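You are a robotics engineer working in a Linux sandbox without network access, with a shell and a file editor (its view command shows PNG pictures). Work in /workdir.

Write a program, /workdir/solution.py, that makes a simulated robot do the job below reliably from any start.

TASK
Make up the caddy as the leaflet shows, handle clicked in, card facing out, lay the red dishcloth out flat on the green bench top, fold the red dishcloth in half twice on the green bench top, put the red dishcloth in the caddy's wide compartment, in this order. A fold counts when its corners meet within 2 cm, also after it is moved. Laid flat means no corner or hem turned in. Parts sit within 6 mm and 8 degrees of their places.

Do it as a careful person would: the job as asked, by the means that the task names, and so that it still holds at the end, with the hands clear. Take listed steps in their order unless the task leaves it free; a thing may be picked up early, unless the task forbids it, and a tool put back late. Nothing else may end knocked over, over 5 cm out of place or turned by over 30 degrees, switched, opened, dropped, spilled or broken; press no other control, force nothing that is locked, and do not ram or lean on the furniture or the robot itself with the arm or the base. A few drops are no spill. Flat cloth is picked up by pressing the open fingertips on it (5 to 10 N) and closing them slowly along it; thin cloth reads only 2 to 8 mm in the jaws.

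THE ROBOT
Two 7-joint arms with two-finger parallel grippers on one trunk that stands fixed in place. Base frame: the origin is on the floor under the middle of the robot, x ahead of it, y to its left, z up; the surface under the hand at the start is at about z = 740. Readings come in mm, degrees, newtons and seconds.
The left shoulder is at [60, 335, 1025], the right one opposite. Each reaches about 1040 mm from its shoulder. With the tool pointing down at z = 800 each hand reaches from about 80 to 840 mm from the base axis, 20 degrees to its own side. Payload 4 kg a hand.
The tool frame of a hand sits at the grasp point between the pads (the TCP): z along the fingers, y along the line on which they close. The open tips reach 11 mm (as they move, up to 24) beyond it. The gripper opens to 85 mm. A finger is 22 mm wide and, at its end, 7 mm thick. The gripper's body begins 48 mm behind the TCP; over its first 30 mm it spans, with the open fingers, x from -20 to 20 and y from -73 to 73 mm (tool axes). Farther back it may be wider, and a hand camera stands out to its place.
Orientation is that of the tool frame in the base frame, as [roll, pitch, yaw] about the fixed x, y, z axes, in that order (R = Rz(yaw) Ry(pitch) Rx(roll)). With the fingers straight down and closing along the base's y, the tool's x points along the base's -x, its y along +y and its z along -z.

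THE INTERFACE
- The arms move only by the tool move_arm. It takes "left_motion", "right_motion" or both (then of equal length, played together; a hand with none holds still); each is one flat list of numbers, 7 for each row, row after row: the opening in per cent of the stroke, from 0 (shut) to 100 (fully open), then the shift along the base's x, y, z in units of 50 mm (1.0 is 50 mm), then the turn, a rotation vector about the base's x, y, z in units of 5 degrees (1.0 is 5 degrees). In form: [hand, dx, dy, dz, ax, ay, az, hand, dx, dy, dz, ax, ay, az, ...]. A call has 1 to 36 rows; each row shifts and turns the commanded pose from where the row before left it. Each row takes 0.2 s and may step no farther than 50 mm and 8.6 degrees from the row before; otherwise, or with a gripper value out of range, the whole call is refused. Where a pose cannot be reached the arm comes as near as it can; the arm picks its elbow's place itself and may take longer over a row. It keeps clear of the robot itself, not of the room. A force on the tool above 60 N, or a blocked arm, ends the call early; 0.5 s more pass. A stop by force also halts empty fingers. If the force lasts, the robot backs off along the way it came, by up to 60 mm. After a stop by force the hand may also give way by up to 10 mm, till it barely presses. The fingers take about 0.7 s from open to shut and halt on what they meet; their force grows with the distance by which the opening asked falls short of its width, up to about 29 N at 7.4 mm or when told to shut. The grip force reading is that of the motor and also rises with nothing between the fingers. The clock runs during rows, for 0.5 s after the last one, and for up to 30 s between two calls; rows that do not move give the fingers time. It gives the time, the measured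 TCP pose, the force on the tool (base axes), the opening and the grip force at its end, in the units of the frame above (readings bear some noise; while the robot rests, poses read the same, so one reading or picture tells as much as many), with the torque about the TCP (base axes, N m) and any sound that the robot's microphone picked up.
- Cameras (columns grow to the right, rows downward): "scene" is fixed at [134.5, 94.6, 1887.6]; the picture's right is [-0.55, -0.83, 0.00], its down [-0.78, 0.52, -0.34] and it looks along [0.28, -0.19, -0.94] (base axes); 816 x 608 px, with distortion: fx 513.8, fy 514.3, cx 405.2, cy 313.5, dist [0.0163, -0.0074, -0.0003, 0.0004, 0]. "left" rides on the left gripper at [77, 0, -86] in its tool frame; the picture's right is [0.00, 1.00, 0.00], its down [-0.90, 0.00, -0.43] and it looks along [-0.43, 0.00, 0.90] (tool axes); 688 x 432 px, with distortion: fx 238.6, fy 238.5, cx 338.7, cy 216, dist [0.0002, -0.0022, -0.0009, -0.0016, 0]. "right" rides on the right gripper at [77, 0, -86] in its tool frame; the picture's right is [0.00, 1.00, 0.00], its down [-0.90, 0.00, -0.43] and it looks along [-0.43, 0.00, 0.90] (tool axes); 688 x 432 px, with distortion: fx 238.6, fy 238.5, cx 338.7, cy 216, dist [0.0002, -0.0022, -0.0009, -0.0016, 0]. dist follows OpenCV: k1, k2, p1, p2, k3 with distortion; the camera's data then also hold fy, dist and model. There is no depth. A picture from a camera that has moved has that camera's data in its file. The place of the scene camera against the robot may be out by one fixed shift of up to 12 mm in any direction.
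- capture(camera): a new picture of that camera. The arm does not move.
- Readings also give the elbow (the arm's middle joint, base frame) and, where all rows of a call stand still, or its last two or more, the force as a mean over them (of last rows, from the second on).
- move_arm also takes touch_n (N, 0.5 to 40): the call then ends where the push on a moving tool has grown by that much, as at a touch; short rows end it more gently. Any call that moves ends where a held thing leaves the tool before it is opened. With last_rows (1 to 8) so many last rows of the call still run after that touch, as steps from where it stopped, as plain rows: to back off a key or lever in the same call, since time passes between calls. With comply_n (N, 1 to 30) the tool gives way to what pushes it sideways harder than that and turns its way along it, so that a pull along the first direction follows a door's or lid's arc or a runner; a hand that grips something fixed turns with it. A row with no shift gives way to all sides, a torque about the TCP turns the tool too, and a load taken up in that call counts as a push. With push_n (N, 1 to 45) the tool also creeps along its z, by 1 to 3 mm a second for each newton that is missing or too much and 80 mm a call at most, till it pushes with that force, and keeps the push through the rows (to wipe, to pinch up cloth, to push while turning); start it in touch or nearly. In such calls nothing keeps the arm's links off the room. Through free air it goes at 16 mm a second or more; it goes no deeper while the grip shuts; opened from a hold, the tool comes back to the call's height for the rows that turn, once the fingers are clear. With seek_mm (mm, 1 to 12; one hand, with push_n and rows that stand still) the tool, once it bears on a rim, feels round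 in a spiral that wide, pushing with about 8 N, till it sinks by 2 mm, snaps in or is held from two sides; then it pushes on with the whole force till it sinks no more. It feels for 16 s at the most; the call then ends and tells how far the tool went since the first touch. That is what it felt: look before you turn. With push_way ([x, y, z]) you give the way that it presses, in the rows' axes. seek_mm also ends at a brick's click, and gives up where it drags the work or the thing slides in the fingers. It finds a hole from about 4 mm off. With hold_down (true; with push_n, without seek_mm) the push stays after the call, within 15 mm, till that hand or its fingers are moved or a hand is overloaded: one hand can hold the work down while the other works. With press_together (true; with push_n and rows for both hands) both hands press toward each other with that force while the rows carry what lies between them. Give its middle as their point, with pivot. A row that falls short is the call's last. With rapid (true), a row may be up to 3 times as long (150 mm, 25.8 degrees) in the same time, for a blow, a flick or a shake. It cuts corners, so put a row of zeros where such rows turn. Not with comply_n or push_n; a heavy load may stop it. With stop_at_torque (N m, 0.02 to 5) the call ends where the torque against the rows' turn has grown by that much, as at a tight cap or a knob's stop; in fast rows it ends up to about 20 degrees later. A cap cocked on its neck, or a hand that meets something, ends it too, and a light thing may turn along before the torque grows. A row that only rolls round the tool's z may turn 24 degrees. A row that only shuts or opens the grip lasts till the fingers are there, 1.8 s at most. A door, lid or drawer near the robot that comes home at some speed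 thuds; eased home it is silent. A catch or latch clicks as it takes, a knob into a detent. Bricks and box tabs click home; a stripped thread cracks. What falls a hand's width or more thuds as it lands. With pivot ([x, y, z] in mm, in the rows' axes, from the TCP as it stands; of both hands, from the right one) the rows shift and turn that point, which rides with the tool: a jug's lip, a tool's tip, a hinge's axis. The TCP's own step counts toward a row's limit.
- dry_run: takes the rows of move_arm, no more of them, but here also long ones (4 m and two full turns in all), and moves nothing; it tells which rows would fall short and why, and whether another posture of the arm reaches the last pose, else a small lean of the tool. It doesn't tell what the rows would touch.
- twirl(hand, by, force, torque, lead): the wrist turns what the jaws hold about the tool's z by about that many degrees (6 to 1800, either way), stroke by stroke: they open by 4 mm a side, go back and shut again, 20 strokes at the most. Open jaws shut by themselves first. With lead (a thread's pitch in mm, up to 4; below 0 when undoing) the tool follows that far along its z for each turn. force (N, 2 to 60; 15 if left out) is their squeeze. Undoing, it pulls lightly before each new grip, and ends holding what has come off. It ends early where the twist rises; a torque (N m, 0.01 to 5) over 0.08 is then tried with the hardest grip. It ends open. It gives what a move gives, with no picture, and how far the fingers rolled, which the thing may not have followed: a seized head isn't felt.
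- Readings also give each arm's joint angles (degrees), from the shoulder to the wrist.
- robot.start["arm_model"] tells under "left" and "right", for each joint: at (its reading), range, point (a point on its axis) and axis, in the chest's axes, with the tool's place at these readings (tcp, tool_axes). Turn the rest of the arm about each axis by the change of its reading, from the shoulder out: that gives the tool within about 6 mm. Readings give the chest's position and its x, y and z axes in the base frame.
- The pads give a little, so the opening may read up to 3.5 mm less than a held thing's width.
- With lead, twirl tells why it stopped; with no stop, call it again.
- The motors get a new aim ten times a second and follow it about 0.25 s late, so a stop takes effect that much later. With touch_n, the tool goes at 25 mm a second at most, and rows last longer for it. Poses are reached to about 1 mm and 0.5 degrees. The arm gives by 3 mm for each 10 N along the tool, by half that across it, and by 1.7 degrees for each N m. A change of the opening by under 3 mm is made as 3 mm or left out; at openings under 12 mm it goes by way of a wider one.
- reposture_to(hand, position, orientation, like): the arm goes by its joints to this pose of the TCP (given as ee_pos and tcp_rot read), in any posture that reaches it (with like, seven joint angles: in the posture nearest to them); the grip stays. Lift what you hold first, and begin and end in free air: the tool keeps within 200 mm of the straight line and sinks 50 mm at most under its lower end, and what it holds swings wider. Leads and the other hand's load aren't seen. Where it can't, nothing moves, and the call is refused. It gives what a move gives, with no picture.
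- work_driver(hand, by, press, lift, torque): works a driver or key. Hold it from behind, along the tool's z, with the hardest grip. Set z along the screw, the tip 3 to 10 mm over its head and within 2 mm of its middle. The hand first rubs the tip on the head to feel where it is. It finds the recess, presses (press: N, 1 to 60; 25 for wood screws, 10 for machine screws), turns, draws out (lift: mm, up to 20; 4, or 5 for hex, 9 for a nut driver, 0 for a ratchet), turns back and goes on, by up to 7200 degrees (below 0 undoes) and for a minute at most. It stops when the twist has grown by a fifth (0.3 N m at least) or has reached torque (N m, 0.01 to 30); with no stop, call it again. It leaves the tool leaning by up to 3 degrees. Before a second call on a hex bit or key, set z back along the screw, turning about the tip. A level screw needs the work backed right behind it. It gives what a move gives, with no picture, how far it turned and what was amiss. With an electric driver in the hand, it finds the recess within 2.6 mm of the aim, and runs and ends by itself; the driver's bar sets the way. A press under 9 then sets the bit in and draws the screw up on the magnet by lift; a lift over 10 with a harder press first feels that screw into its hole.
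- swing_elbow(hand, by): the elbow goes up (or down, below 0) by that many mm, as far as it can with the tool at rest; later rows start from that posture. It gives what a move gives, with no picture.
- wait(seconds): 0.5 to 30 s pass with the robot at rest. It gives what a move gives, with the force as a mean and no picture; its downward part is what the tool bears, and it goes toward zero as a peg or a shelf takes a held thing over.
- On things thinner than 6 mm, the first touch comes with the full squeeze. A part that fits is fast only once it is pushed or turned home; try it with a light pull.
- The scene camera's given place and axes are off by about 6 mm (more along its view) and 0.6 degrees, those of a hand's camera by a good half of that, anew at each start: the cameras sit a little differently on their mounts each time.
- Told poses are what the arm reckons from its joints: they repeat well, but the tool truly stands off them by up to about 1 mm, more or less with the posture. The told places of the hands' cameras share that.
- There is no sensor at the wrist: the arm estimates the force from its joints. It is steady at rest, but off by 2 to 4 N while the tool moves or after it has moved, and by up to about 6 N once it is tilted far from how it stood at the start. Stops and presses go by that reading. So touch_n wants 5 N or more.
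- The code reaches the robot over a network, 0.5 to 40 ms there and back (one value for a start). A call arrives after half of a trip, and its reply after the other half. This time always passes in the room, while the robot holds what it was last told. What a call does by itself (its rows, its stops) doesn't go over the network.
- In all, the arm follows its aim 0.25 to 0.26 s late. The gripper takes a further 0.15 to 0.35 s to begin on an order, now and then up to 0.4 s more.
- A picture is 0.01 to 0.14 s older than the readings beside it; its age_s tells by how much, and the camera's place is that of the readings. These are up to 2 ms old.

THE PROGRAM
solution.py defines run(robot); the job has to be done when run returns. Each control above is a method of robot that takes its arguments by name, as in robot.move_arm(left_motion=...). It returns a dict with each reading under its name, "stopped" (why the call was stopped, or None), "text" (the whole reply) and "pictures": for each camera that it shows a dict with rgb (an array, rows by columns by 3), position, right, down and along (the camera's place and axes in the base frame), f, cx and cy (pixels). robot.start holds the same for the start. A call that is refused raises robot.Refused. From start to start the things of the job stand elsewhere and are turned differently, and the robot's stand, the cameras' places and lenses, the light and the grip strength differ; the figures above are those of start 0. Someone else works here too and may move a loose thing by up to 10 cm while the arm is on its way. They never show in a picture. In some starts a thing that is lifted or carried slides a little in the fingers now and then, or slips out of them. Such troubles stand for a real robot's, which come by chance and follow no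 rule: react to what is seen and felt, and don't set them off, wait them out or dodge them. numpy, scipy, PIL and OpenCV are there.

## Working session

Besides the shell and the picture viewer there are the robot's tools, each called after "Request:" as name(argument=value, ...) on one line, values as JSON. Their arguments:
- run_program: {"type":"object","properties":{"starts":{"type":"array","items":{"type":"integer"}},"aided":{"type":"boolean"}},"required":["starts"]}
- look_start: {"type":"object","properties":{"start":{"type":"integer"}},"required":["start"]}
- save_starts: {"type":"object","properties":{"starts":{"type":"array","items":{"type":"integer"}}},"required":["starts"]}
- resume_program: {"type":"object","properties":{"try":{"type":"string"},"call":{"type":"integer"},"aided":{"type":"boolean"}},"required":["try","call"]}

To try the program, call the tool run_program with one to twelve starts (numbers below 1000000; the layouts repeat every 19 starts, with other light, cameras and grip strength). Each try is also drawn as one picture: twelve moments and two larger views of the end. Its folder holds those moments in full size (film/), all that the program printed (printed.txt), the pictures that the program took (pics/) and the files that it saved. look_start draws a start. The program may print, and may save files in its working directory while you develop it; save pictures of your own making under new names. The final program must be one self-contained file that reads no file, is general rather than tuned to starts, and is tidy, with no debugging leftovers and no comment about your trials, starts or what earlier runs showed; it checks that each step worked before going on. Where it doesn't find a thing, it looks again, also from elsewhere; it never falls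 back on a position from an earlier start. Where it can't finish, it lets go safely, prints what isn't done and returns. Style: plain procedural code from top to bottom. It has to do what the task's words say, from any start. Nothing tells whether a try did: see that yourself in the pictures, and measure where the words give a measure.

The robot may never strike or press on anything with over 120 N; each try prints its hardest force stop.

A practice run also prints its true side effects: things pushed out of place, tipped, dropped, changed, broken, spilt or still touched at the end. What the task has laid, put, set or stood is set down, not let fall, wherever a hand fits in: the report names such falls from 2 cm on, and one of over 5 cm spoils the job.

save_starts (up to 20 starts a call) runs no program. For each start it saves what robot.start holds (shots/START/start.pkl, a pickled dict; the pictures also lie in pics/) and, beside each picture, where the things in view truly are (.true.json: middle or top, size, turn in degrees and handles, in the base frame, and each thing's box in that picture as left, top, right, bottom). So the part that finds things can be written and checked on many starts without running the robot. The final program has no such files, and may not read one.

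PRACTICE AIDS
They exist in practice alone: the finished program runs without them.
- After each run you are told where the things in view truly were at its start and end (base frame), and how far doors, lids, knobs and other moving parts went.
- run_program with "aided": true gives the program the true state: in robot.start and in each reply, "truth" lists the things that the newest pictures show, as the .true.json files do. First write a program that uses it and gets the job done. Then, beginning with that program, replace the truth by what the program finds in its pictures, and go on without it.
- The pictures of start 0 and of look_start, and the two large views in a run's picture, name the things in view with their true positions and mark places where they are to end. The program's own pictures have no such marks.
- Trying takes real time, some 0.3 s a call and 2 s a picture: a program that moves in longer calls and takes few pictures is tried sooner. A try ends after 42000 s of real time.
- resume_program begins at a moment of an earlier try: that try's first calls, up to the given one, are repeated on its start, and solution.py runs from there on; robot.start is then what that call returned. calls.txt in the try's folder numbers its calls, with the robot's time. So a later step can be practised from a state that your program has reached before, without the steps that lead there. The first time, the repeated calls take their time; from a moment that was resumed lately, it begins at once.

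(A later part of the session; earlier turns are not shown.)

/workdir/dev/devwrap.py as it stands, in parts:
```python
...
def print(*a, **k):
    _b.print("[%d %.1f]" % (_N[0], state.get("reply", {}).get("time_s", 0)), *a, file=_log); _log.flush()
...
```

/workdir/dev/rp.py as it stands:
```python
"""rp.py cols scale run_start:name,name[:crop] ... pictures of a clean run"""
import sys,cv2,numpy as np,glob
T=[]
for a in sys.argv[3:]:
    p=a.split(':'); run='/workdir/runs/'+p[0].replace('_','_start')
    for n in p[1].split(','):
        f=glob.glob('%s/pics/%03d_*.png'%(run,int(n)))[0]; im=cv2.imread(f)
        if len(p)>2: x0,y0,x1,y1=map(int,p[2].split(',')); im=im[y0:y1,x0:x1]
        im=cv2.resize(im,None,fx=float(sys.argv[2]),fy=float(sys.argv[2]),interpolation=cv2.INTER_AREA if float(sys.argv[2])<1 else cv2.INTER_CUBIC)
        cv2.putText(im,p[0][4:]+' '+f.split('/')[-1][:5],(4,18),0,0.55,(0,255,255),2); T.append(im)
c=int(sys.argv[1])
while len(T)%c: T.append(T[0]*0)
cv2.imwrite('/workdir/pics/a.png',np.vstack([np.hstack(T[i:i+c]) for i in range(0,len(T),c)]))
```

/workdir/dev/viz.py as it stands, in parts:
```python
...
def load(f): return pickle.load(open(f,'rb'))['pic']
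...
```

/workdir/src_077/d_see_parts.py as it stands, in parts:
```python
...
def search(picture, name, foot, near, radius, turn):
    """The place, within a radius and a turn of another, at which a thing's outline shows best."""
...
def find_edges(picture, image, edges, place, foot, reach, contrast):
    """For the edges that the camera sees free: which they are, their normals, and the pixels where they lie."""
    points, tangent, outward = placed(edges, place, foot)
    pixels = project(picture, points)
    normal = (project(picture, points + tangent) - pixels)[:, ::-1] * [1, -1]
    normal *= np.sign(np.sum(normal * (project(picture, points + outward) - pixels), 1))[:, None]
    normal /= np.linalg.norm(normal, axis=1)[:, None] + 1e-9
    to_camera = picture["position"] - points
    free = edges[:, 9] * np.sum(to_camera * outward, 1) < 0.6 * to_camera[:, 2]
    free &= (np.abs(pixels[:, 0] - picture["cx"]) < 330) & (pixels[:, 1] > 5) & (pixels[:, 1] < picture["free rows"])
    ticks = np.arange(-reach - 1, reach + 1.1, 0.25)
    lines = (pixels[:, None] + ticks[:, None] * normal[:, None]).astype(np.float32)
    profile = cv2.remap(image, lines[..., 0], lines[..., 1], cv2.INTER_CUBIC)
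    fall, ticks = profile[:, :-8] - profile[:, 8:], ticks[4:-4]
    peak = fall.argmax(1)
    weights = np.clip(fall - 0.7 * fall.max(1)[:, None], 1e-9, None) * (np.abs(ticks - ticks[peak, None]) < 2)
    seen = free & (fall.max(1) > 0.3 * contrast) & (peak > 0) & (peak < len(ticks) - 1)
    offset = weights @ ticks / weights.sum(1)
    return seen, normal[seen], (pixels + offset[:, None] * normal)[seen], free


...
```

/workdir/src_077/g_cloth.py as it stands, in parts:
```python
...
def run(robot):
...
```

View /workdir/pics/a.png

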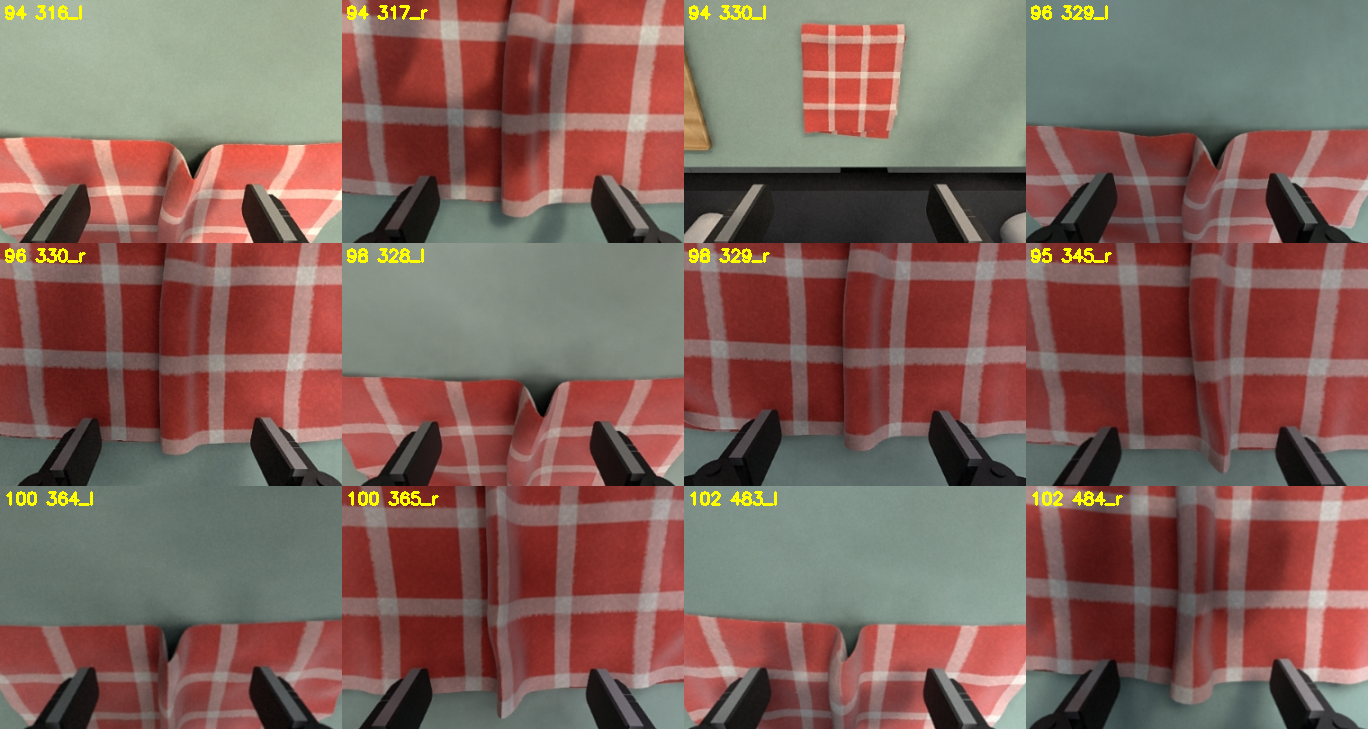

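```bash
cd /workdir; cat > dev/f16.py <<'E'
import glob,re,numpy as np
rows=[]
for f in sorted(glob.glob('/workdir/runs/0[4-7]*/log.txt')):
    L=open(f).read().splitlines(); run=f.split('/')[-2]
    for i,l in enumerate(L):
        m=re.search(r'\[(\d+) .*FOLDED \[\s*([\d.]+)\s+([\d.]+)\s*\] ([\d.]+)(?: jut ([\d.]+))?',l)
        if m and float(m[3])<220 and 'cloth' in L[i+1]:
            oc=np.array([[float(v) for v in t.split(',')] for t in L[i+1].split('cloth ')[1].split(' d ')[0].split()])
            d=np.linalg.norm(oc[:,None]-oc,axis=2).max(); d2=np.linalg.norm((oc[:,None]-oc)[...,:2],axis=2).max()
            rows.append((run.replace('_start','_'),int(m[1]),float(m[2]),float(m[3]),float(m[5] or -1),d,d2,oc[:,2].min(),oc))
import pickle; pickle.dump(rows,open('/tmp/f16.pkl','wb'))
seen=set()
for incaddy in (0,1):
    print('in caddy' if incaddy else 'on bench')
    R=[r for r in rows if (r[7]>=4)==incaddy and r[4]>=0]
    out=[]
    for r in sorted(R,key=lambda r:max(r[4],r[2]-148,r[3]-152)):
        key=(r[0],tuple(np.round(r[8].ravel()/3)))
        if key in seen: continue
        seen.add(key)
        out.append('%s@%d %.0fx%.0f j%.0f g%.0f -> %.0f'%(r[0],r[1],r[2],r[3],r[4],max(r[4],r[2]-148,r[3]-152),r[5]))
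    for i in range(0,len(out),4): print(' | '.join(out[i:i+4]))
E
python dev/f16.py; ls runs/077_start93/pics | tr '\n' ' ' | sed 's/[0-9]*_[a-z]*.json //g' | cut -c 500-
```

```text
on bench
044_64@852 152x154 j4 g4 -> 16 | 075_89@304 153x156 j3 g5 -> 12 | 044_58@686 153x155 j5 g5 -> 8 | 056_72@276 153x156 j4 g5 -> 10
043_49@427 154x155 j6 g6 -> 18 | 044_55@287 154x156 j6 g6 -> 14 | 044_59@287 154x155 j5 g6 -> 12 | 056_73@288 150x155 j7 g7 -> 16
050_58@26 155x156 j5 g7 -> 11 | 044_66@544 152x154 j7 g7 -> 8 | 043_53@354 155x157 j7 g7 -> 10 | 045_58@26 155x157 j5 g7 -> 11
056_74@338 156x158 j6 g8 -> 10 | 044_61@266 154x155 j8 g8 -> 7 | 051_58@46 156x154 j6 g8 -> 11 | 063_58@17 154x151 j8 g8 -> 127
058_58@18 157x154 j6 g9 -> 12 | 044_56@385 152x155 j9 g9 -> 22 | 075_79@284 156x156 j9 g9 -> 25 | 056_70@343 157x158 j6 g9 -> 12
062_58@17 157x159 j9 g9 -> 15 | 048_58@29 157x156 j8 g9 -> 21 | 075_84@271 155x159 j10 g10 -> 16 | 073_58@32 158x156 j8 g10 -> 22
075_82@379 151x156 j10 g10 -> 10 | 067_58@23 158x159 j11 g11 -> 28 | 056_78@337 159x156 j8 g11 -> 10 | 064_58@26 159x156 j10 g11 -> 13
044_63@284 160x160 j12 g12 -> 18 | 076_58@43 160x159 j12 g12 -> 25 | 043_48@292 154x159 j13 g13 -> 20 | 075_88@272 159x153 j13 g13 -> 16
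043_54@281 160x163 j14 g14 -> 26 | 056_71@345 159x157 j14 g14 -> 12 | 044_56@247 161x166 j12 g14 -> 27 | 057_58@30 162x163 j14 g14 -> 28
043_49@312 154x167 j6 g15 -> 21 | 065_58@24 157x167 j14 g15 -> 25 | 044_63@906 163x166 j7 g15 -> 42 | 059_58@25 163x154 j14 g15 -> 18
043_43@290 158x159 j15 g15 -> 23 | 044_62@303 164x158 j15 g16 -> 25 | 043_48@374 164x163 j7 g16 -> 45 | 046_58@26 162x163 j16 g16 -> 27
044_63@549 165x160 j8 g17 -> 29 | 044_58@365 166x158 j17 g18 -> 121 | 044_63@764 161x154 j19 g19 -> 28 | 056_67@309 160x165 j19 g19 -> 19
069_58@26 163x163 j20 g20 -> 23 | 056_76@396 170x155 j8 g22 -> 38 | 043_54@397 155x168 j22 g22 -> 31 | 044_64@547 169x162 j22 g22 -> 33
043_45@266 170x160 j16 g22 -> 41 | 043_44@357 162x175 j18 g23 -> 46 | 044_58@267 165x163 j23 g23 -> 21 | 044_66@302 165x166 j23 g23 -> 21
056_75@278 171x154 j6 g23 -> 38 | 070_58@26 164x165 j23 g23 -> 21 | 056_69@519 172x158 j22 g24 -> 44 | 043_50@280 164x170 j24 g24 -> 41
056_77@500 164x161 j24 g24 -> 43 | 061_58@18 165x165 j25 g25 -> 23 | 043_50@457 168x162 j25 g25 -> 31 | 056_69@689 164x176 j25 g25 -> 53
056_67@417 173x165 j25 g25 -> 35 | 068_58@52 174x162 j27 g27 -> 35 | 060_58@18 174x160 j27 g27 -> 39 | 056_73@479 176x166 j17 g28 -> 33
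044_66@402 167x170 j28 g28 -> 39 | 075_85@292 176x162 j29 g29 -> 46 | 056_77@627 163x174 j30 g30 -> 53 | 044_64@373 178x161 j30 g30 -> 46
075_83@271 178x157 j28 g30 -> 44 | 066_58@26 167x169 j30 g30 -> 44 | 056_75@495 178x168 j1 g30 -> 107 | 056_76@485 179x168 j30 g31 -> 47
047_58@20 179x165 j0 g31 -> 52 | 056_76@275 179x155 j16 g31 -> 44 | 056_73@627 166x157 j31 g31 -> 142 | 074_58@37 171x176 j31 g31 -> 70
075_80@278 180x156 j30 g32 -> 44 | 075_90@342 185x175 j2 g37 -> 97 | 044_58@553 187x154 j2 g39 -> 79 | 044_63@654 188x174 j0 g40 -> 104
056_67@544 176x154 j43 g43 -> 46 | 056_69@273 199x170 j0 g51 -> 80
in caddy
056_70@358 150x156 j5 g5 -> 6 | 044_66@559 144x158 j7 g7 -> 6 | 051_58@64 149x159 j4 g7 -> 10 | 044_64@867 148x157 j8 g8 -> 25
044_61@298 148x157 j8 g8 -> 6 | 067_58@55 157x160 j4 g9 -> 34 | 075_79@316 148x160 j10 g10 -> 26 | 044_55@302 151x158 j11 g11 -> 12
044_59@319 152x156 j11 g11 -> 11 | 044_56@417 150x161 j12 g12 -> 23 | 056_72@308 153x155 j12 g12 -> 17 | 044_58@701 154x161 j13 g13 -> 30
056_74@370 152x162 j13 g13 -> 17 | 075_89@319 153x159 j14 g14 -> 14 | 056_78@352 151x162 j15 g15 -> 17 | 075_84@303 149x161 j16 g16 -> 20
075_88@304 151x154 j16 g16 -> 14 | 065_58@56 150x170 j15 g18 -> 31 | 044_63@921 152x172 j14 g20 -> 62 | 056_73@320 147x164 j21 g21 -> 32
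043_53@386 160x159 j26 g26 -> 26 | 044_63@316 156x173 j27 g27 -> 24 | 069_58@58 168x168 j27 g27 -> 26 | 043_49@442 157x169 j30 g30 -> 44
056_77@338 168x154 j34 g34 -> 32
t.png 192_left.png 200_left.png 210_right.png 221_right.png 223_right.png 227_left.png 229_left.png 239_left.png 241_left.png 243_left.png 245_left.png 247_left.png 249_left.png 257_left.png 259_left.png 267_left.png 269_left.png 276_left.png 279_left.png 286_left.png 288_left.png 296_left.png 298_left.png 305_left.png 308_left.png 
```

```bash
cd /workdir; python - <<'E'
import pickle,numpy as np,glob
rows=pickle.load(open('/tmp/f16.pkl','rb'))
for k,r in enumerate(rows):
    if r[7]>=4 and r[4]>=0 and max(r[4],r[2]-148,r[3]-152)<=16:
        b=[q for q in rows[:k] if q[0]==r[0] and q[7]<4]
        f=lambda oc:' '.join('%d,%d,%d'%tuple(c-[*oc[:,:2].mean(0),0]) for c in oc)
        print(r[0],r[1],'bench',f(b[-1][8]) if b else '','(%d)'%b[-1][5] if b else '','| caddy',f(r[8]),'(%d)'%r[5])
for s in (91,94,96,97,98,100,102): print(s,[f.split('/')[-1] for f in sorted(glob.glob('runs/077_start%d/pics/*.png'%s))[-3:]])
E
grep -n "def see_cloth" -A42 src/f_see_cloth.py | grep -v "#D"
```

```text
044_55 302 bench 1,-2,14 0,2,1 0,0,4 0,0,8 (13) | caddy 5,-3,13 -1,2,5 -2,1,9 -1,0,14 (12)
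044_56 417 bench -4,-2,5 -2,4,17 -3,1,20 9,-3,2 (22) | caddy 6,-9,10 4,2,21 1,2,23 -11,5,12 (22)
044_58 701 bench 0,0,9 -3,0,5 0,-1,5 2,0,1 (8) | caddy 8,-7,14 0,-4,9 0,-3,7 -10,14,7 (29)
044_59 319 bench -6,1,2 -1,3,10 4,-3,1 3,0,2 (12) | caddy -5,-1,8 4,-1,13 0,0,5 0,1,6 (11)
044_61 298 bench 2,-1,1 0,0,2 -2,-1,3 0,3,5 (7) | caddy -1,1,5 -1,1,7 0,-3,7 2,0,9 (6)
044_64 867 bench 0,-1,17 3,0,1 -1,-1,6 -1,2,11 (16) | caddy 5,-3,25 -6,4,5 -4,-1,11 4,0,18 (24)
044_66 559 bench -2,-2,4 0,1,2 3,-2,1 0,3,6 (8) | caddy 0,-2,8 -1,1,6 0,0,5 2,1,10 (5)
051_58 64 bench 0,-2,10 4,-2,1 -3,2,2 -2,1,9 (11) | caddy 0,-1,14 1,2,5 -1,0,7 0,-1,12 (9)
056_70 358 bench 0,-5,6 5,0,1 -4,5,3 -1,0,5 (12) | caddy -1,-1,11 0,0,5 1,1,7 0,0,9 (6)
056_72 308 bench -2,-2,5 5,2,1 1,1,2 -4,0,4 (9) | caddy 9,-5,10 -1,3,5 -3,0,6 -5,2,8 (16)
056_74 370 bench -1,-4,5 3,3,1 1,2,2 -3,0,4 (9) | caddy 8,-8,9 -3,3,5 -2,2,6 -3,1,8 (17)
056_78 352 bench -4,0,3 -4,2,1 4,0,1 3,-2,4 (9) | caddy -4,-1,8 -4,2,7 -3,2,5 11,-4,10 (16)
067_58 55 bench -1,4,10 8,-11,1 -5,-6,1 -2,13,10 (27) | caddy 15,-4,11 -15,7,5 0,-8,5 0,6,14 (33)
075_79 316 bench 1,-2,1 0,1,2 -7,-4,3 5,5,22 (25) | caddy -2,0,5 -1,2,7 -4,-7,8 9,5,26 (25)
075_84 303 bench 6,-5,1 6,-2,3 -8,2,1 -4,5,4 (16) | caddy 5,-2,5 6,-5,7 -12,3,5 1,3,10 (20)
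075_89 319 bench 1,0,1 0,6,2 -3,-3,2 1,-4,5 (11) | caddy -3,3,5 -2,4,7 -2,-2,9 7,-4,10 (14)
91 ['485_right.png', '488_left.png', '504_right.png']
94 ['523_right.png', '527_left.png', '542_right.png']
96 ['504_right.png', '507_left.png', '523_right.png']
97 ['566_right.png', '569_left.png', '584_right.png']
98 ['448_right.png', '451_left.png', '467_right.png']
100 ['393_right.png', '396_left.png', '412_right.png']
102 ['511_right.png', '514_left.png', '530_right.png']
24:def see_cloth(picture, middle, z=BENCH_Z + 2, half=320):
25-    """The cloth from above: its outline, its whole red checks and those of its own corners that lie clear."""
26-    redness, mask = (plan_view(picture, image, middle, half, z) for image in cloth_colours(picture))
27-    mask = cv2.morphologyEx((mask > 0.5).astype(np.uint8), cv2.MORPH_CLOSE, disc(6))
28-    found = cv2.findContours(cv2.morphologyEx(mask, cv2.MORPH_OPEN, disc(1)), cv2.RETR_EXTERNAL, cv2.CHAIN_APPROX_NONE)[0]
29-    if not found or max(map(cv2.contourArea, found)) < 2500:
30-        return None
31-    contour = max(found, key=cv2.contourArea)
32-    mask = cv2.fillPoly(np.zeros_like(mask), [contour], 1)
33-    origin = np.asarray(middle[:2], float) - half
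34-    cloth = {"outline": contour[::-1, 0] + origin, "mask": mask, "redness": redness, "origin": origin,
35-             "area": float(mask.sum()), "middle": np.argwhere(mask).mean(0)[::-1] + origin}
36-    red = (redness > np.mean(np.percentile(redness[mask > 0], [15, 70]))) & (mask > 0)
37-    red = cv2.morphologyEx(red.astype(np.uint8), cv2.MORPH_OPEN, disc(2))
38-    quads = [quad_of(c[:, 0] + origin) for c in cv2.findContours(red, cv2.RETR_EXTERNAL, cv2.CHAIN_APPROX_NONE)[0]]
39-    cloth["checks"] = [quad for quad in quads if quad is not None]
40-    corners = [corner for quad in cloth["checks"] for corner in own_corners(cloth, quad)]
41-    cloth["corners"] = sorted((c for c in corners if c["flaw"] < 13 and in_view(picture, c["tip"] - 10 * c["inward"])),
42-                              key=lambda corner: corner["flaw"])
43-    cloth["whole"] = in_view(picture, cloth["middle"] + 1.06 * (cloth["outline"] - cloth["middle"]))
45-    return cloth
46-
47-
48-def in_view(picture, points):
49-    points = np.atleast_2d(points)
50-    column, line = project(picture, np.column_stack([points, np.full(len(points), BENCH_Z)])).T
51-    return bool(np.all((np.abs(column - picture["cx"]) < 325) & (line > 4) & (line < picture["free rows"] + 4)))
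52-
53-
54-def fit_line(points):
55-    middle = points.mean(0)
56-    return middle, np.linalg.svd(points - middle, full_matrices=False)[2][0]
57-
58-
59-def crossing(line, other_line):
60-    (a, way_a), (b, way_b) = line, other_line
61-    return a + way_a * np.linalg.lstsq(np.stack([way_a, -way_b], 1), b - a, rcond=None)[0][0]
62-
63-
64-def quad_of(points):
65-    """The four corners of a red patch, anticlockwise, if it is a whole check."""
66-    middle, size, turn = cv2.minAreaRect(points.astype(np.float32))
```

```bash
cd /workdir; python dev/rp.py 4 1.6 077_94:527,542:240,40,455,235 077_97:569,584:240,40,455,235 077_100:396,412:240,40,455,235 077_98:451,467:240,40,455,235 077_102:514,530:240,40,455,235 077_96:507,523:240,40,455,235; grep -o '"name": "caddy.s wide[^}]*}' shots/0/pics/*.true.json shots/0/*.true.json 2>/dev/null | head -1 | cut -c1-400; python - <<'E'
import json,glob
f=glob.glob('/workdir/shots/0/**/*scene.true.json',recursive=True)[0]
j=json.load(open(f))
for t in (j if isinstance(j,list) else j.get('things',j)):
    if 'compart' in str(t) or 'teal caddy"' in json.dumps(t): print(t)
E
```

```text
shots/0/pics/000_left.true.json:"name": "caddy's wide compartment", "top": [389.0, -264.0, 744.0], "size": [196.0, 198.0], "yaw": -129.0}
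{'name': 'teal caddy', 'centre': [429.0, -233.0, 760.0], 'size': [310.0, 249.0, 40.0], 'yaw': -129.0, 'tilt': 0, 'foot_top_z': [740.0, 780.0], 'box': [386, 245, 525, 351]}
{'name': "caddy's wide compartment", 'top': [389.0, -264.0, 744.0], 'size': [196.0, 198.0], 'yaw': -129.0}
```

View /workdir/pics/a.png

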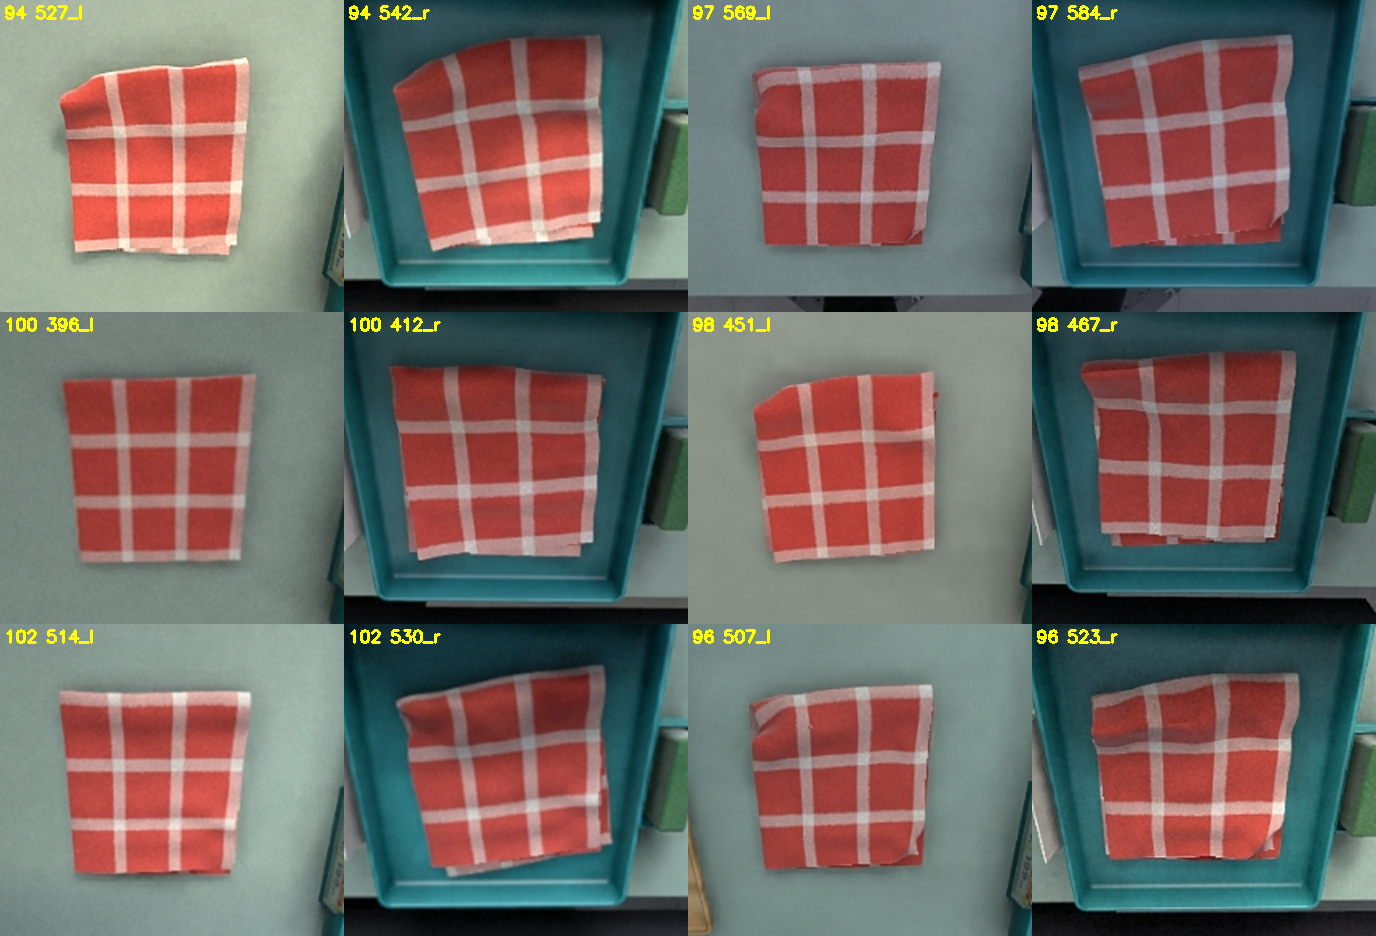

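```bash
cd /workdir; python - <<'E'
import re,glob,numpy as np
for f in sorted(glob.glob('runs/04[24]*/log.txt')+glob.glob('runs/056*/log.txt')+glob.glob('runs/075*/log.txt')):
    L=open(f).read().splitlines(); out=[]
    for i,l in enumerate(L[:-1]):
        if (l.endswith('FLAT') or 'FOLDED' in l) and 'cloth' in L[i+1]:
            oc=np.array([[float(v) for v in t.split(',')] for t in L[i+1].split('cloth ')[1].split(' d ')[0].split()])
            d=np.linalg.norm(oc[:,None]-oc,axis=2).max()
            out.append(('\n      F' if l.endswith('FLAT') else '')+'[%s]'%','.join('%d'%z for z in oc[:,2])+('%d'%d if d<99 else ''))
    if out: print(f[5:16].replace('start',''),' '.join(out).replace('\n      ',' || '))
E
python dev/rp.py 4 0.5 077_93:227,229,239,241,243,245,247,249,257,259,267,269,276,279,305,308
```

```text
042_31  || F[2,2,1,1] [8,6,1,3] [1,2,3,6]12 [1,2,3,6]12 [5,6,7,9]15
042_33  || F[1,4,1,1] [5,1,7,8] [1,2,11,12]25  || F[4,1,1,5] [8,4,3,1] [11,1,1,3]19 [11,1,1,3]19 [17,5,5,12]17
042_34  || F[1,8,1,1] [2,10,2,2] [6,1,1,4]16 [6,1,1,4]16 [12,5,5,10]17
042_35  || F[1,2,1,1] [1,1,2,3] [5,5,7,3]9 [5,5,7,3]9 [9,10,12,7]7
042_36  || F[3,2,1,1] [4,3,1,3] [7,1,1,5]20
042_37  || F[1,1,1,1] [2,1,1,3] [1,2,4,6]11 [1,2,4,6]11 [5,7,9,11]15
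042_38  || F[1,6,1,1] [4,8,4,1] [8,1,2,4]11 [8,1,2,4]11 [11,5,6,8]13
042_39  || F[2,1,1,1] [3,1,1,3] [1,2,1,3]33 [1,2,1,3]33 [9,5,8,6]38
042_40  || F[4,4,1,4] [6,1,4,7] [1,3,7,10]14 [1,3,7,10]14 [5,9,12,15]16
042_41  || F[3,2,1,18] [11,4,1,6] [10,1,1,3]20 [10,1,1,3]20 [19,5,5,7]18
042_42  || F[2,3,1,1] [3,1,1,3] [1,2,4,6]9 [1,2,4,6]9 [5,7,8,10]5
044_55  || F[2,2,6,6] [11,7,1,3] [14,1,4,8]13 [14,1,4,8]13 [13,5,9,14]12
044_56  || F[1,2,1,1] [9,4,1,6] [7,1,1,6]27  || F[12,1,3,2] [1,13,14,4] [5,17,20,2]22 [5,17,20,2]22 [10,21,23,12]22
044_58  || F[5,1,1,1] [7,3,1,3] [11,1,1,8]21  || F[3,1,5,5] [3,4,6,1] [1,1,7,1]  || F[5,1,4,12] [9,3,1,1] [1,1,1,1]79  || F[5,1,7,7] [6,1,1,8] [9,5,5,1]8 [9,5,5,1]8 [14,9,7,7]29
044_59  || F[3,5,1,1] [1,8,2,1] [2,10,1,2]12 [2,10,1,2]12 [8,13,5,6]11
044_61  || F[1,3,1,1] [2,1,1,3] [1,2,3,5]7 [1,2,3,5]7 [5,7,7,9]6
044_62  || F[1,8,1,1] [2,10,5,1] [3,1,1,1]24
044_63  || F[3,1,1,1] [4,3,1,1] [10,1,4,7]17 [10,1,4,7]17 [14,14,10,12]24  || F[1,1,1,1] [1,3,3,3] [1,4,5,2]28  || F[1,1,1,1] [3,2,3,4] [1,7,1,4]  || F[10,17,3,4] [16,20,2,1] [1,24,5,3]27  || F[8,2,2,5] [1,5,2,1] [3,1,7,1]42 [3,1,7,1]42 [10,5,13,5]61
044_64  || F[2,4,2,1] [4,1,1,3] [1,3,1,5]45  || F[1,1,2,24] [5,5,1,26]  || F[1,5,2,1] [1,1,5,3] [4,3,7,2]32  || F[3,1,1,19] [18,9,4,22]  || F[7,16,5,1] [12,18,1,6] [17,1,6,11]16 [17,1,6,11]16 [25,5,11,18]24
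044_66  || F[1,2,1,10] [3,3,1,1] [8,1,1,4]21  || F[4,1,1,1] [5,1,1,3] [7,4,1,1]39  || F[4,1,1,1] [1,1,3,3] [4,2,1,6]8 [4,2,1,6]8 [8,6,5,10]5
056_67  || F[1,2,1,2] [4,4,1,1] [8,1,2,4]18  || F[1,10,1,1] [2,1,1,3] [1,4,1,3]35  || F[1,11,1,1] [1,1,3,3] [1,4,8,1]46
056_69  || F[1,2,1,1] [3,1,1,3] [1,1,1,1]79  || F[1,1,5,9] [2,1,1,12] [1,5,2,1]44  || F[5,1,5,11] [1,6,7,1] [8,2,5,1]53
056_70  || F[1,2,14,1] [2,3,1,1] [6,1,3,5]12 [6,1,3,5]12 [11,5,7,9]6
056_71  || F[3,1,1,1] [1,1,3,3] [5,6,6,1]12
056_72  || F[1,3,1,2] [3,5,4,1] [5,1,2,4]9 [5,1,2,4]9 [10,5,6,8]16
056_73  || F[1,6,1,2] [2,11,2,1] [4,15,2,1]16 [4,15,2,1]16 [9,16,5,6]32  || F[1,16,1,9] [3,18,12,1] [10,1,1,5]33  || F[6,1,7,1] [15,3,1,10] [1,1,1,1]
056_74  || F[1,1,1,1] [3,3,1,1] [5,1,2,4]9 [5,1,2,4]9 [9,5,6,8]17
056_75  || F[1,2,1,1] [3,1,3,3] [1,2,3,3]38  || F[1,1,2,3] [4,2,2,4]  || F[1,5,2,1] [1,1,3,3] [1,1,2,3]
056_76  || F[1,2,1,1] [2,1,1,3] [1,1,1,2]44  || F[1,1,2,1] [5,5,6,3] [4,3,1,1]38  || F[1,1,1,10] [2,3,1,1] [1,1,3,1]47
056_77  || F[1,11,1,2] [1,1,3,4] [10,4,8,7]32  || F[4,1,7,9] [1,3,15,1] [3,1,14,3]42  || F[7,1,6,9] [1,3,16,1] [5,5,13,2]53
056_78  || F[1,1,12,1] [1,1,12,3] [3,1,1,4]9 [3,1,1,4]9 [8,7,5,10]16
075_79  || F[2,2,2,15] [3,1,1,16] [1,2,3,22]25 [1,2,3,22]25 [5,7,8,26]25
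075_80  || F[1,1,1,1] [3,1,1,3] [1,1,1,2]44  || F[1,2,1,1] [3,5,4,1]
075_82  || F[1,1,1,1] [3,1,1,2] [1,1,4,5]10
075_83  || F[1,2,1,1] [3,1,1,3] [1,3,1,2]44  || F[1,4,3,1]
075_84  || F[1,2,1,1] [3,1,1,3] [1,3,1,4]16 [1,3,1,4]16 [5,7,5,10]20
075_85  || F[2,2,1,15] [4,1,1,17] [1,4,1,21]45  || F[2,3,1,16] [12,5,1,2]
075_88  || F[1,2,1,1] [3,1,1,3] [1,2,3,6]16 [1,2,3,6]16 [5,7,8,10]14
075_89  || F[1,2,1,1] [2,1,1,3] [1,2,2,5]11 [1,2,2,5]11 [5,7,9,10]14
075_90  || F[1,1,1,7] [3,4,1,1] [1,1,1,1]97
```

View /workdir/pics/a.png

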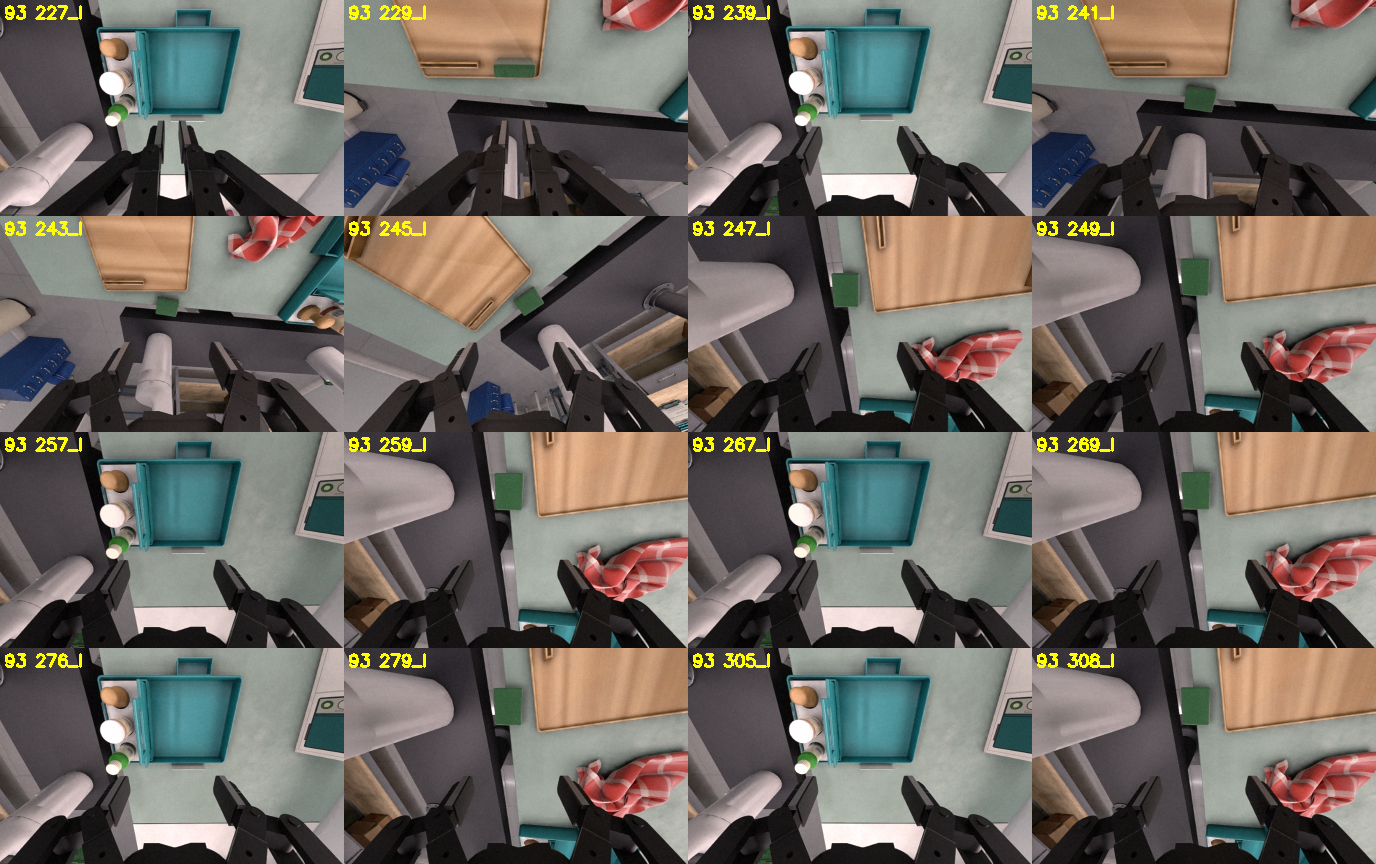

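```bash
cd /workdir; cat > dev/rv.py <<'E'
"""rv.py run starts: the view_cloth pictures of clean runs, one row each"""
import sys,cv2,numpy as np,glob,json
rows=[]
for s in sys.argv[2].split(','):
    T=[]
    for f in sorted(glob.glob('/workdir/runs/%s_start%s/pics/*_left.json'%(sys.argv[1],s))):
        j=json.load(open(f)); n=int(f.split('/')[-1][:3])
        if n>215 and j['position'][2]>1075 and abs(j['right'][1])>0.9 and abs(j['position'][1])<170:
            im=cv2.resize(cv2.imread(f[:-4]+'png')[0:260,200:480],(112,104),interpolation=cv2.INTER_AREA); cv2.putText(im,'%s:%d'%(s,n),(1,10),0,0.35,(0,255,255),1); T.append(im)
    T=T[-17:]; rows.append(np.hstack(T+[T[0]*0]*(17-len(T))))
cv2.imwrite('/workdir/pics/a.png',np.vstack(rows))
E
python dev/rv.py 077 91,92,94,95,96,97,98,99,100,101,102; grep -n "^def locate" -A48 src/d_see_parts.py | grep -v "#D"; grep -n "^def spot" -A28 src/d_see_parts.py | grep -v "#D"; cat dev/lim2.py dev/e29.py dev/e34.py; cat dev/mkasm.py | head -30
```

```text
182:def locate(hand, name, foot, near):
183-    """Finds a thing from above, with a held part kept high; where it does not show, from higher up and other sides."""
184-    aim, turn, z = VIEWS[name]
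185-    z = max(z, here(hand)[2]) if hand in state["holds"] else z
186-    height = foot + outline_of(name)[0][:, 2].mean()
187-    views = [(0, 0, 100, 15), (0, 90, 170, 60), (-45, 60, 170, 90), (45, 60, 170, 90)]
188-    for _ in range(6):
189-        swing, rise, radius, leeway = views[0]
190-        picture = look(hand, [*on(near, aim), height], z + rise, near[2] + turn + swing)
191-        place = spot(picture, name, foot, near, radius, leeway)
192-        if place is None:
193-            views = views[1:] + views[:1]
194-        elif rise or apart(place, near) > 25:
195-            near, views = place, sorted(views, key=lambda view: view[1])
196-        else:
197-            return place
198-    raise Trouble(f"the {name} is not to be seen")
199-
200-
201-def calibrate(hand, caddy):
202-    """Finds how a hand's camera sits on its mount, and the caddy's place, from five views of its rim."""
203-    views = [((0, 100), 960, 180), ((0, -60), 1000, 180), ((0, -10), 930, 90), ((0, 60), 960, 10), ((50, 90), 910, 110)]
204-    for _ in range(3):
205-        pictures = [look(hand, [*(caddy[:2] + shift), BENCH_Z + 40], z, 180 + SIDE_OF[hand] * (yaw - 180))
206-                    for shift, z, yaw in views]
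207-        place, share, mount = fit(pictures, "caddy", BENCH_Z, caddy, calibrate=True)
209-        if share > 0.7:
210-            state["mount"][hand] = mount
211-            return place
212-        caddy = locate(hand, "caddy", BENCH_Z, caddy)
213-    raise Trouble("the caddy is not to be seen")
214-
215-
216-def bench_corner(picture):
217-    """The bench top's front right corner, a finger's breadth inside of where its green begins."""
218-    def first_rise(slope):
219-        return np.flatnonzero(slope > 0.4 * slope.max())[0] + 15
220-
221-    red, green, blue = np.moveaxis(picture["rgb"].astype(np.float32) + 20, 2, 0)
222-    middle, half = np.array([400, -400]), 400
223-    plan = plan_view(picture, np.log(green * green / (red * blue)), middle, half, BENCH_Z)
224-    along_y, along_x = np.gradient(cv2.GaussianBlur(np.clip(plan, 0, 0.25), (0, 0), 4))
225-    front = 170 + first_rise(np.median(along_x[400:750, 170:450], 0))
226-    return middle - half + [front, 100 + first_rise(np.median(along_y[100:500, front + 20:front + 250], 1))]
155:def spot(picture, name, foot, near, radius, turn):
156-    """A thing's place in a picture, or None where it does not show well; of two likely places, the nearer counts."""
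157-    turn = 0 if name in HOLES else turn
158-    fits = [fit([picture], name, foot, search(picture, name, foot, near, *leeway), not picture["calibrated"])
159-            for leeway in ((15, min(turn, 6)), (radius, turn))]
160-    place, share, _ = max(fits, key=lambda found: found[1] - apart(found[0], near) / 1000)
161-    if name == "insert" and picture["calibrated"]:
162-        fits = [fit([picture], name, foot, np.append(place, [abs(pitch) * 0.7, pitch, 0])) for pitch in (0, 15, -15)]
163-        propped, agreement, _ = max(fits, key=lambda found: found[1])
165-        if agreement > share:
166-            place, share = propped if np.linalg.norm(propped[4:]) > 5 else place, agreement
168-    if name in HOLES:
169-        place[2] = near[2]
170-    return place if share > 0.55 else None
171-
172-
173-def caddy_unmoved():
174-    """Whether those edges of the caddy that the left hand has in view are where they were."""
175-    edges, colour, contrast = outline_of("caddy")
176-    picture = take("left")
177-    seen, _, _, free = find_edges(picture, colour_map(picture, colour), edges, state["caddy"], BENCH_Z, 3, contrast)
179-    return seen.sum() > 0.4 * free.sum() + 2
180-
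181-
182-def locate(hand, name, foot, near):
183-    """Finds a thing from above, with a held part kept high; where it does not show, from higher up and other sides."""
ATTEMPTS = 3; ROUNDS = 10
_T0 = _time.time(); _note = note
def note(reply):
    if _time.time() - _T0 > 47 * 60: raise RuntimeError("wall budget")
    return _note(reply)
def dev_main(robot):
    global fold_and_stow_cloth
    inner = fold_and_stow_cloth
    def fold_and_stow_cloth():
        print("STATE", {k: state[k] for k in ("front", "middle", "tray edge", "caddy", "mount", "tray", "right end")})
        print("PARTS", {n: TRUE(n) for n in PARTS})
        inner()
    real_run(robot)
    print("PARTS", {n: TRUE(n) for n in PARTS})
def dev_main(robot):
    restore(robot); what = state["what"]
    grip("left", 76)
    d = here("left")[:2] - state["tray"][:2]
    PARTS["pad"]["tray"] = (d @ heading(state["tray"][2]), d @ heading(state["tray"][2] + 90), here("left")[3] - 270 - state["tray"][2])
    install("pad")
    take("left")
    for n in PARTS: print("end", n, TRUE(n))
# usage: mkasm.py 044_57:51:insert ...  -> dev/sa.py with states keyed by the robot's time
import sys,re,pickle,numpy as np
out={}
for a in sys.argv[1:]:
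    r,n,what=a.split(':'); n=int(n); run='runs/'+r.replace('_','_start')
    L=[(int(m[1]),m[2]) for m in re.finditer(r'(?m)^\[(\d+) [\d.]+\] (.*)$',open(run+'/log.txt').read())]
    L=[l for k,l in L if k<=n]
    vec=lambda s:[float(v) for v in s.split()]
    st={'mount':{}}
    for l in L:
        m=re.match(r'calibrate (\w+) \[(.*?)\] [\d.]+ \[(.*?)\]',l)
        if m: st['mount'][m[1]]=vec(m[3]); st['caddy']=vec(m[2])
        m=re.match(r'spot caddy \[(.*?)\]',l)
        if m: st['caddy']=vec(m[1])
        m=re.match(r'spot insert \[(.*?)\]',l)
        if m:
            if 'tray' not in st: st['tray']=vec(m[1])
            elif what!='insert' and what!='seat': st['insert']=vec(m[1])
        m=re.match(r'bench (\S+) (\S+)',l)
        if m: st['front']=int(m[1]); st['right end']=int(m[2])
    f=open(run+'/rec.pkl','rb')
    while True:
        rec=pickle.load(f)
        if rec['n']==n: break
    st['what']=what; out[round(rec['time_s'],1)]=st
open('dev/sa.py','w').write('''
STATES = %r
def restore(robot):
    dev_init(robot)
    st = STATES[min(STATES, key=lambda t: abs(t - robot.start["time_s"]))]
```

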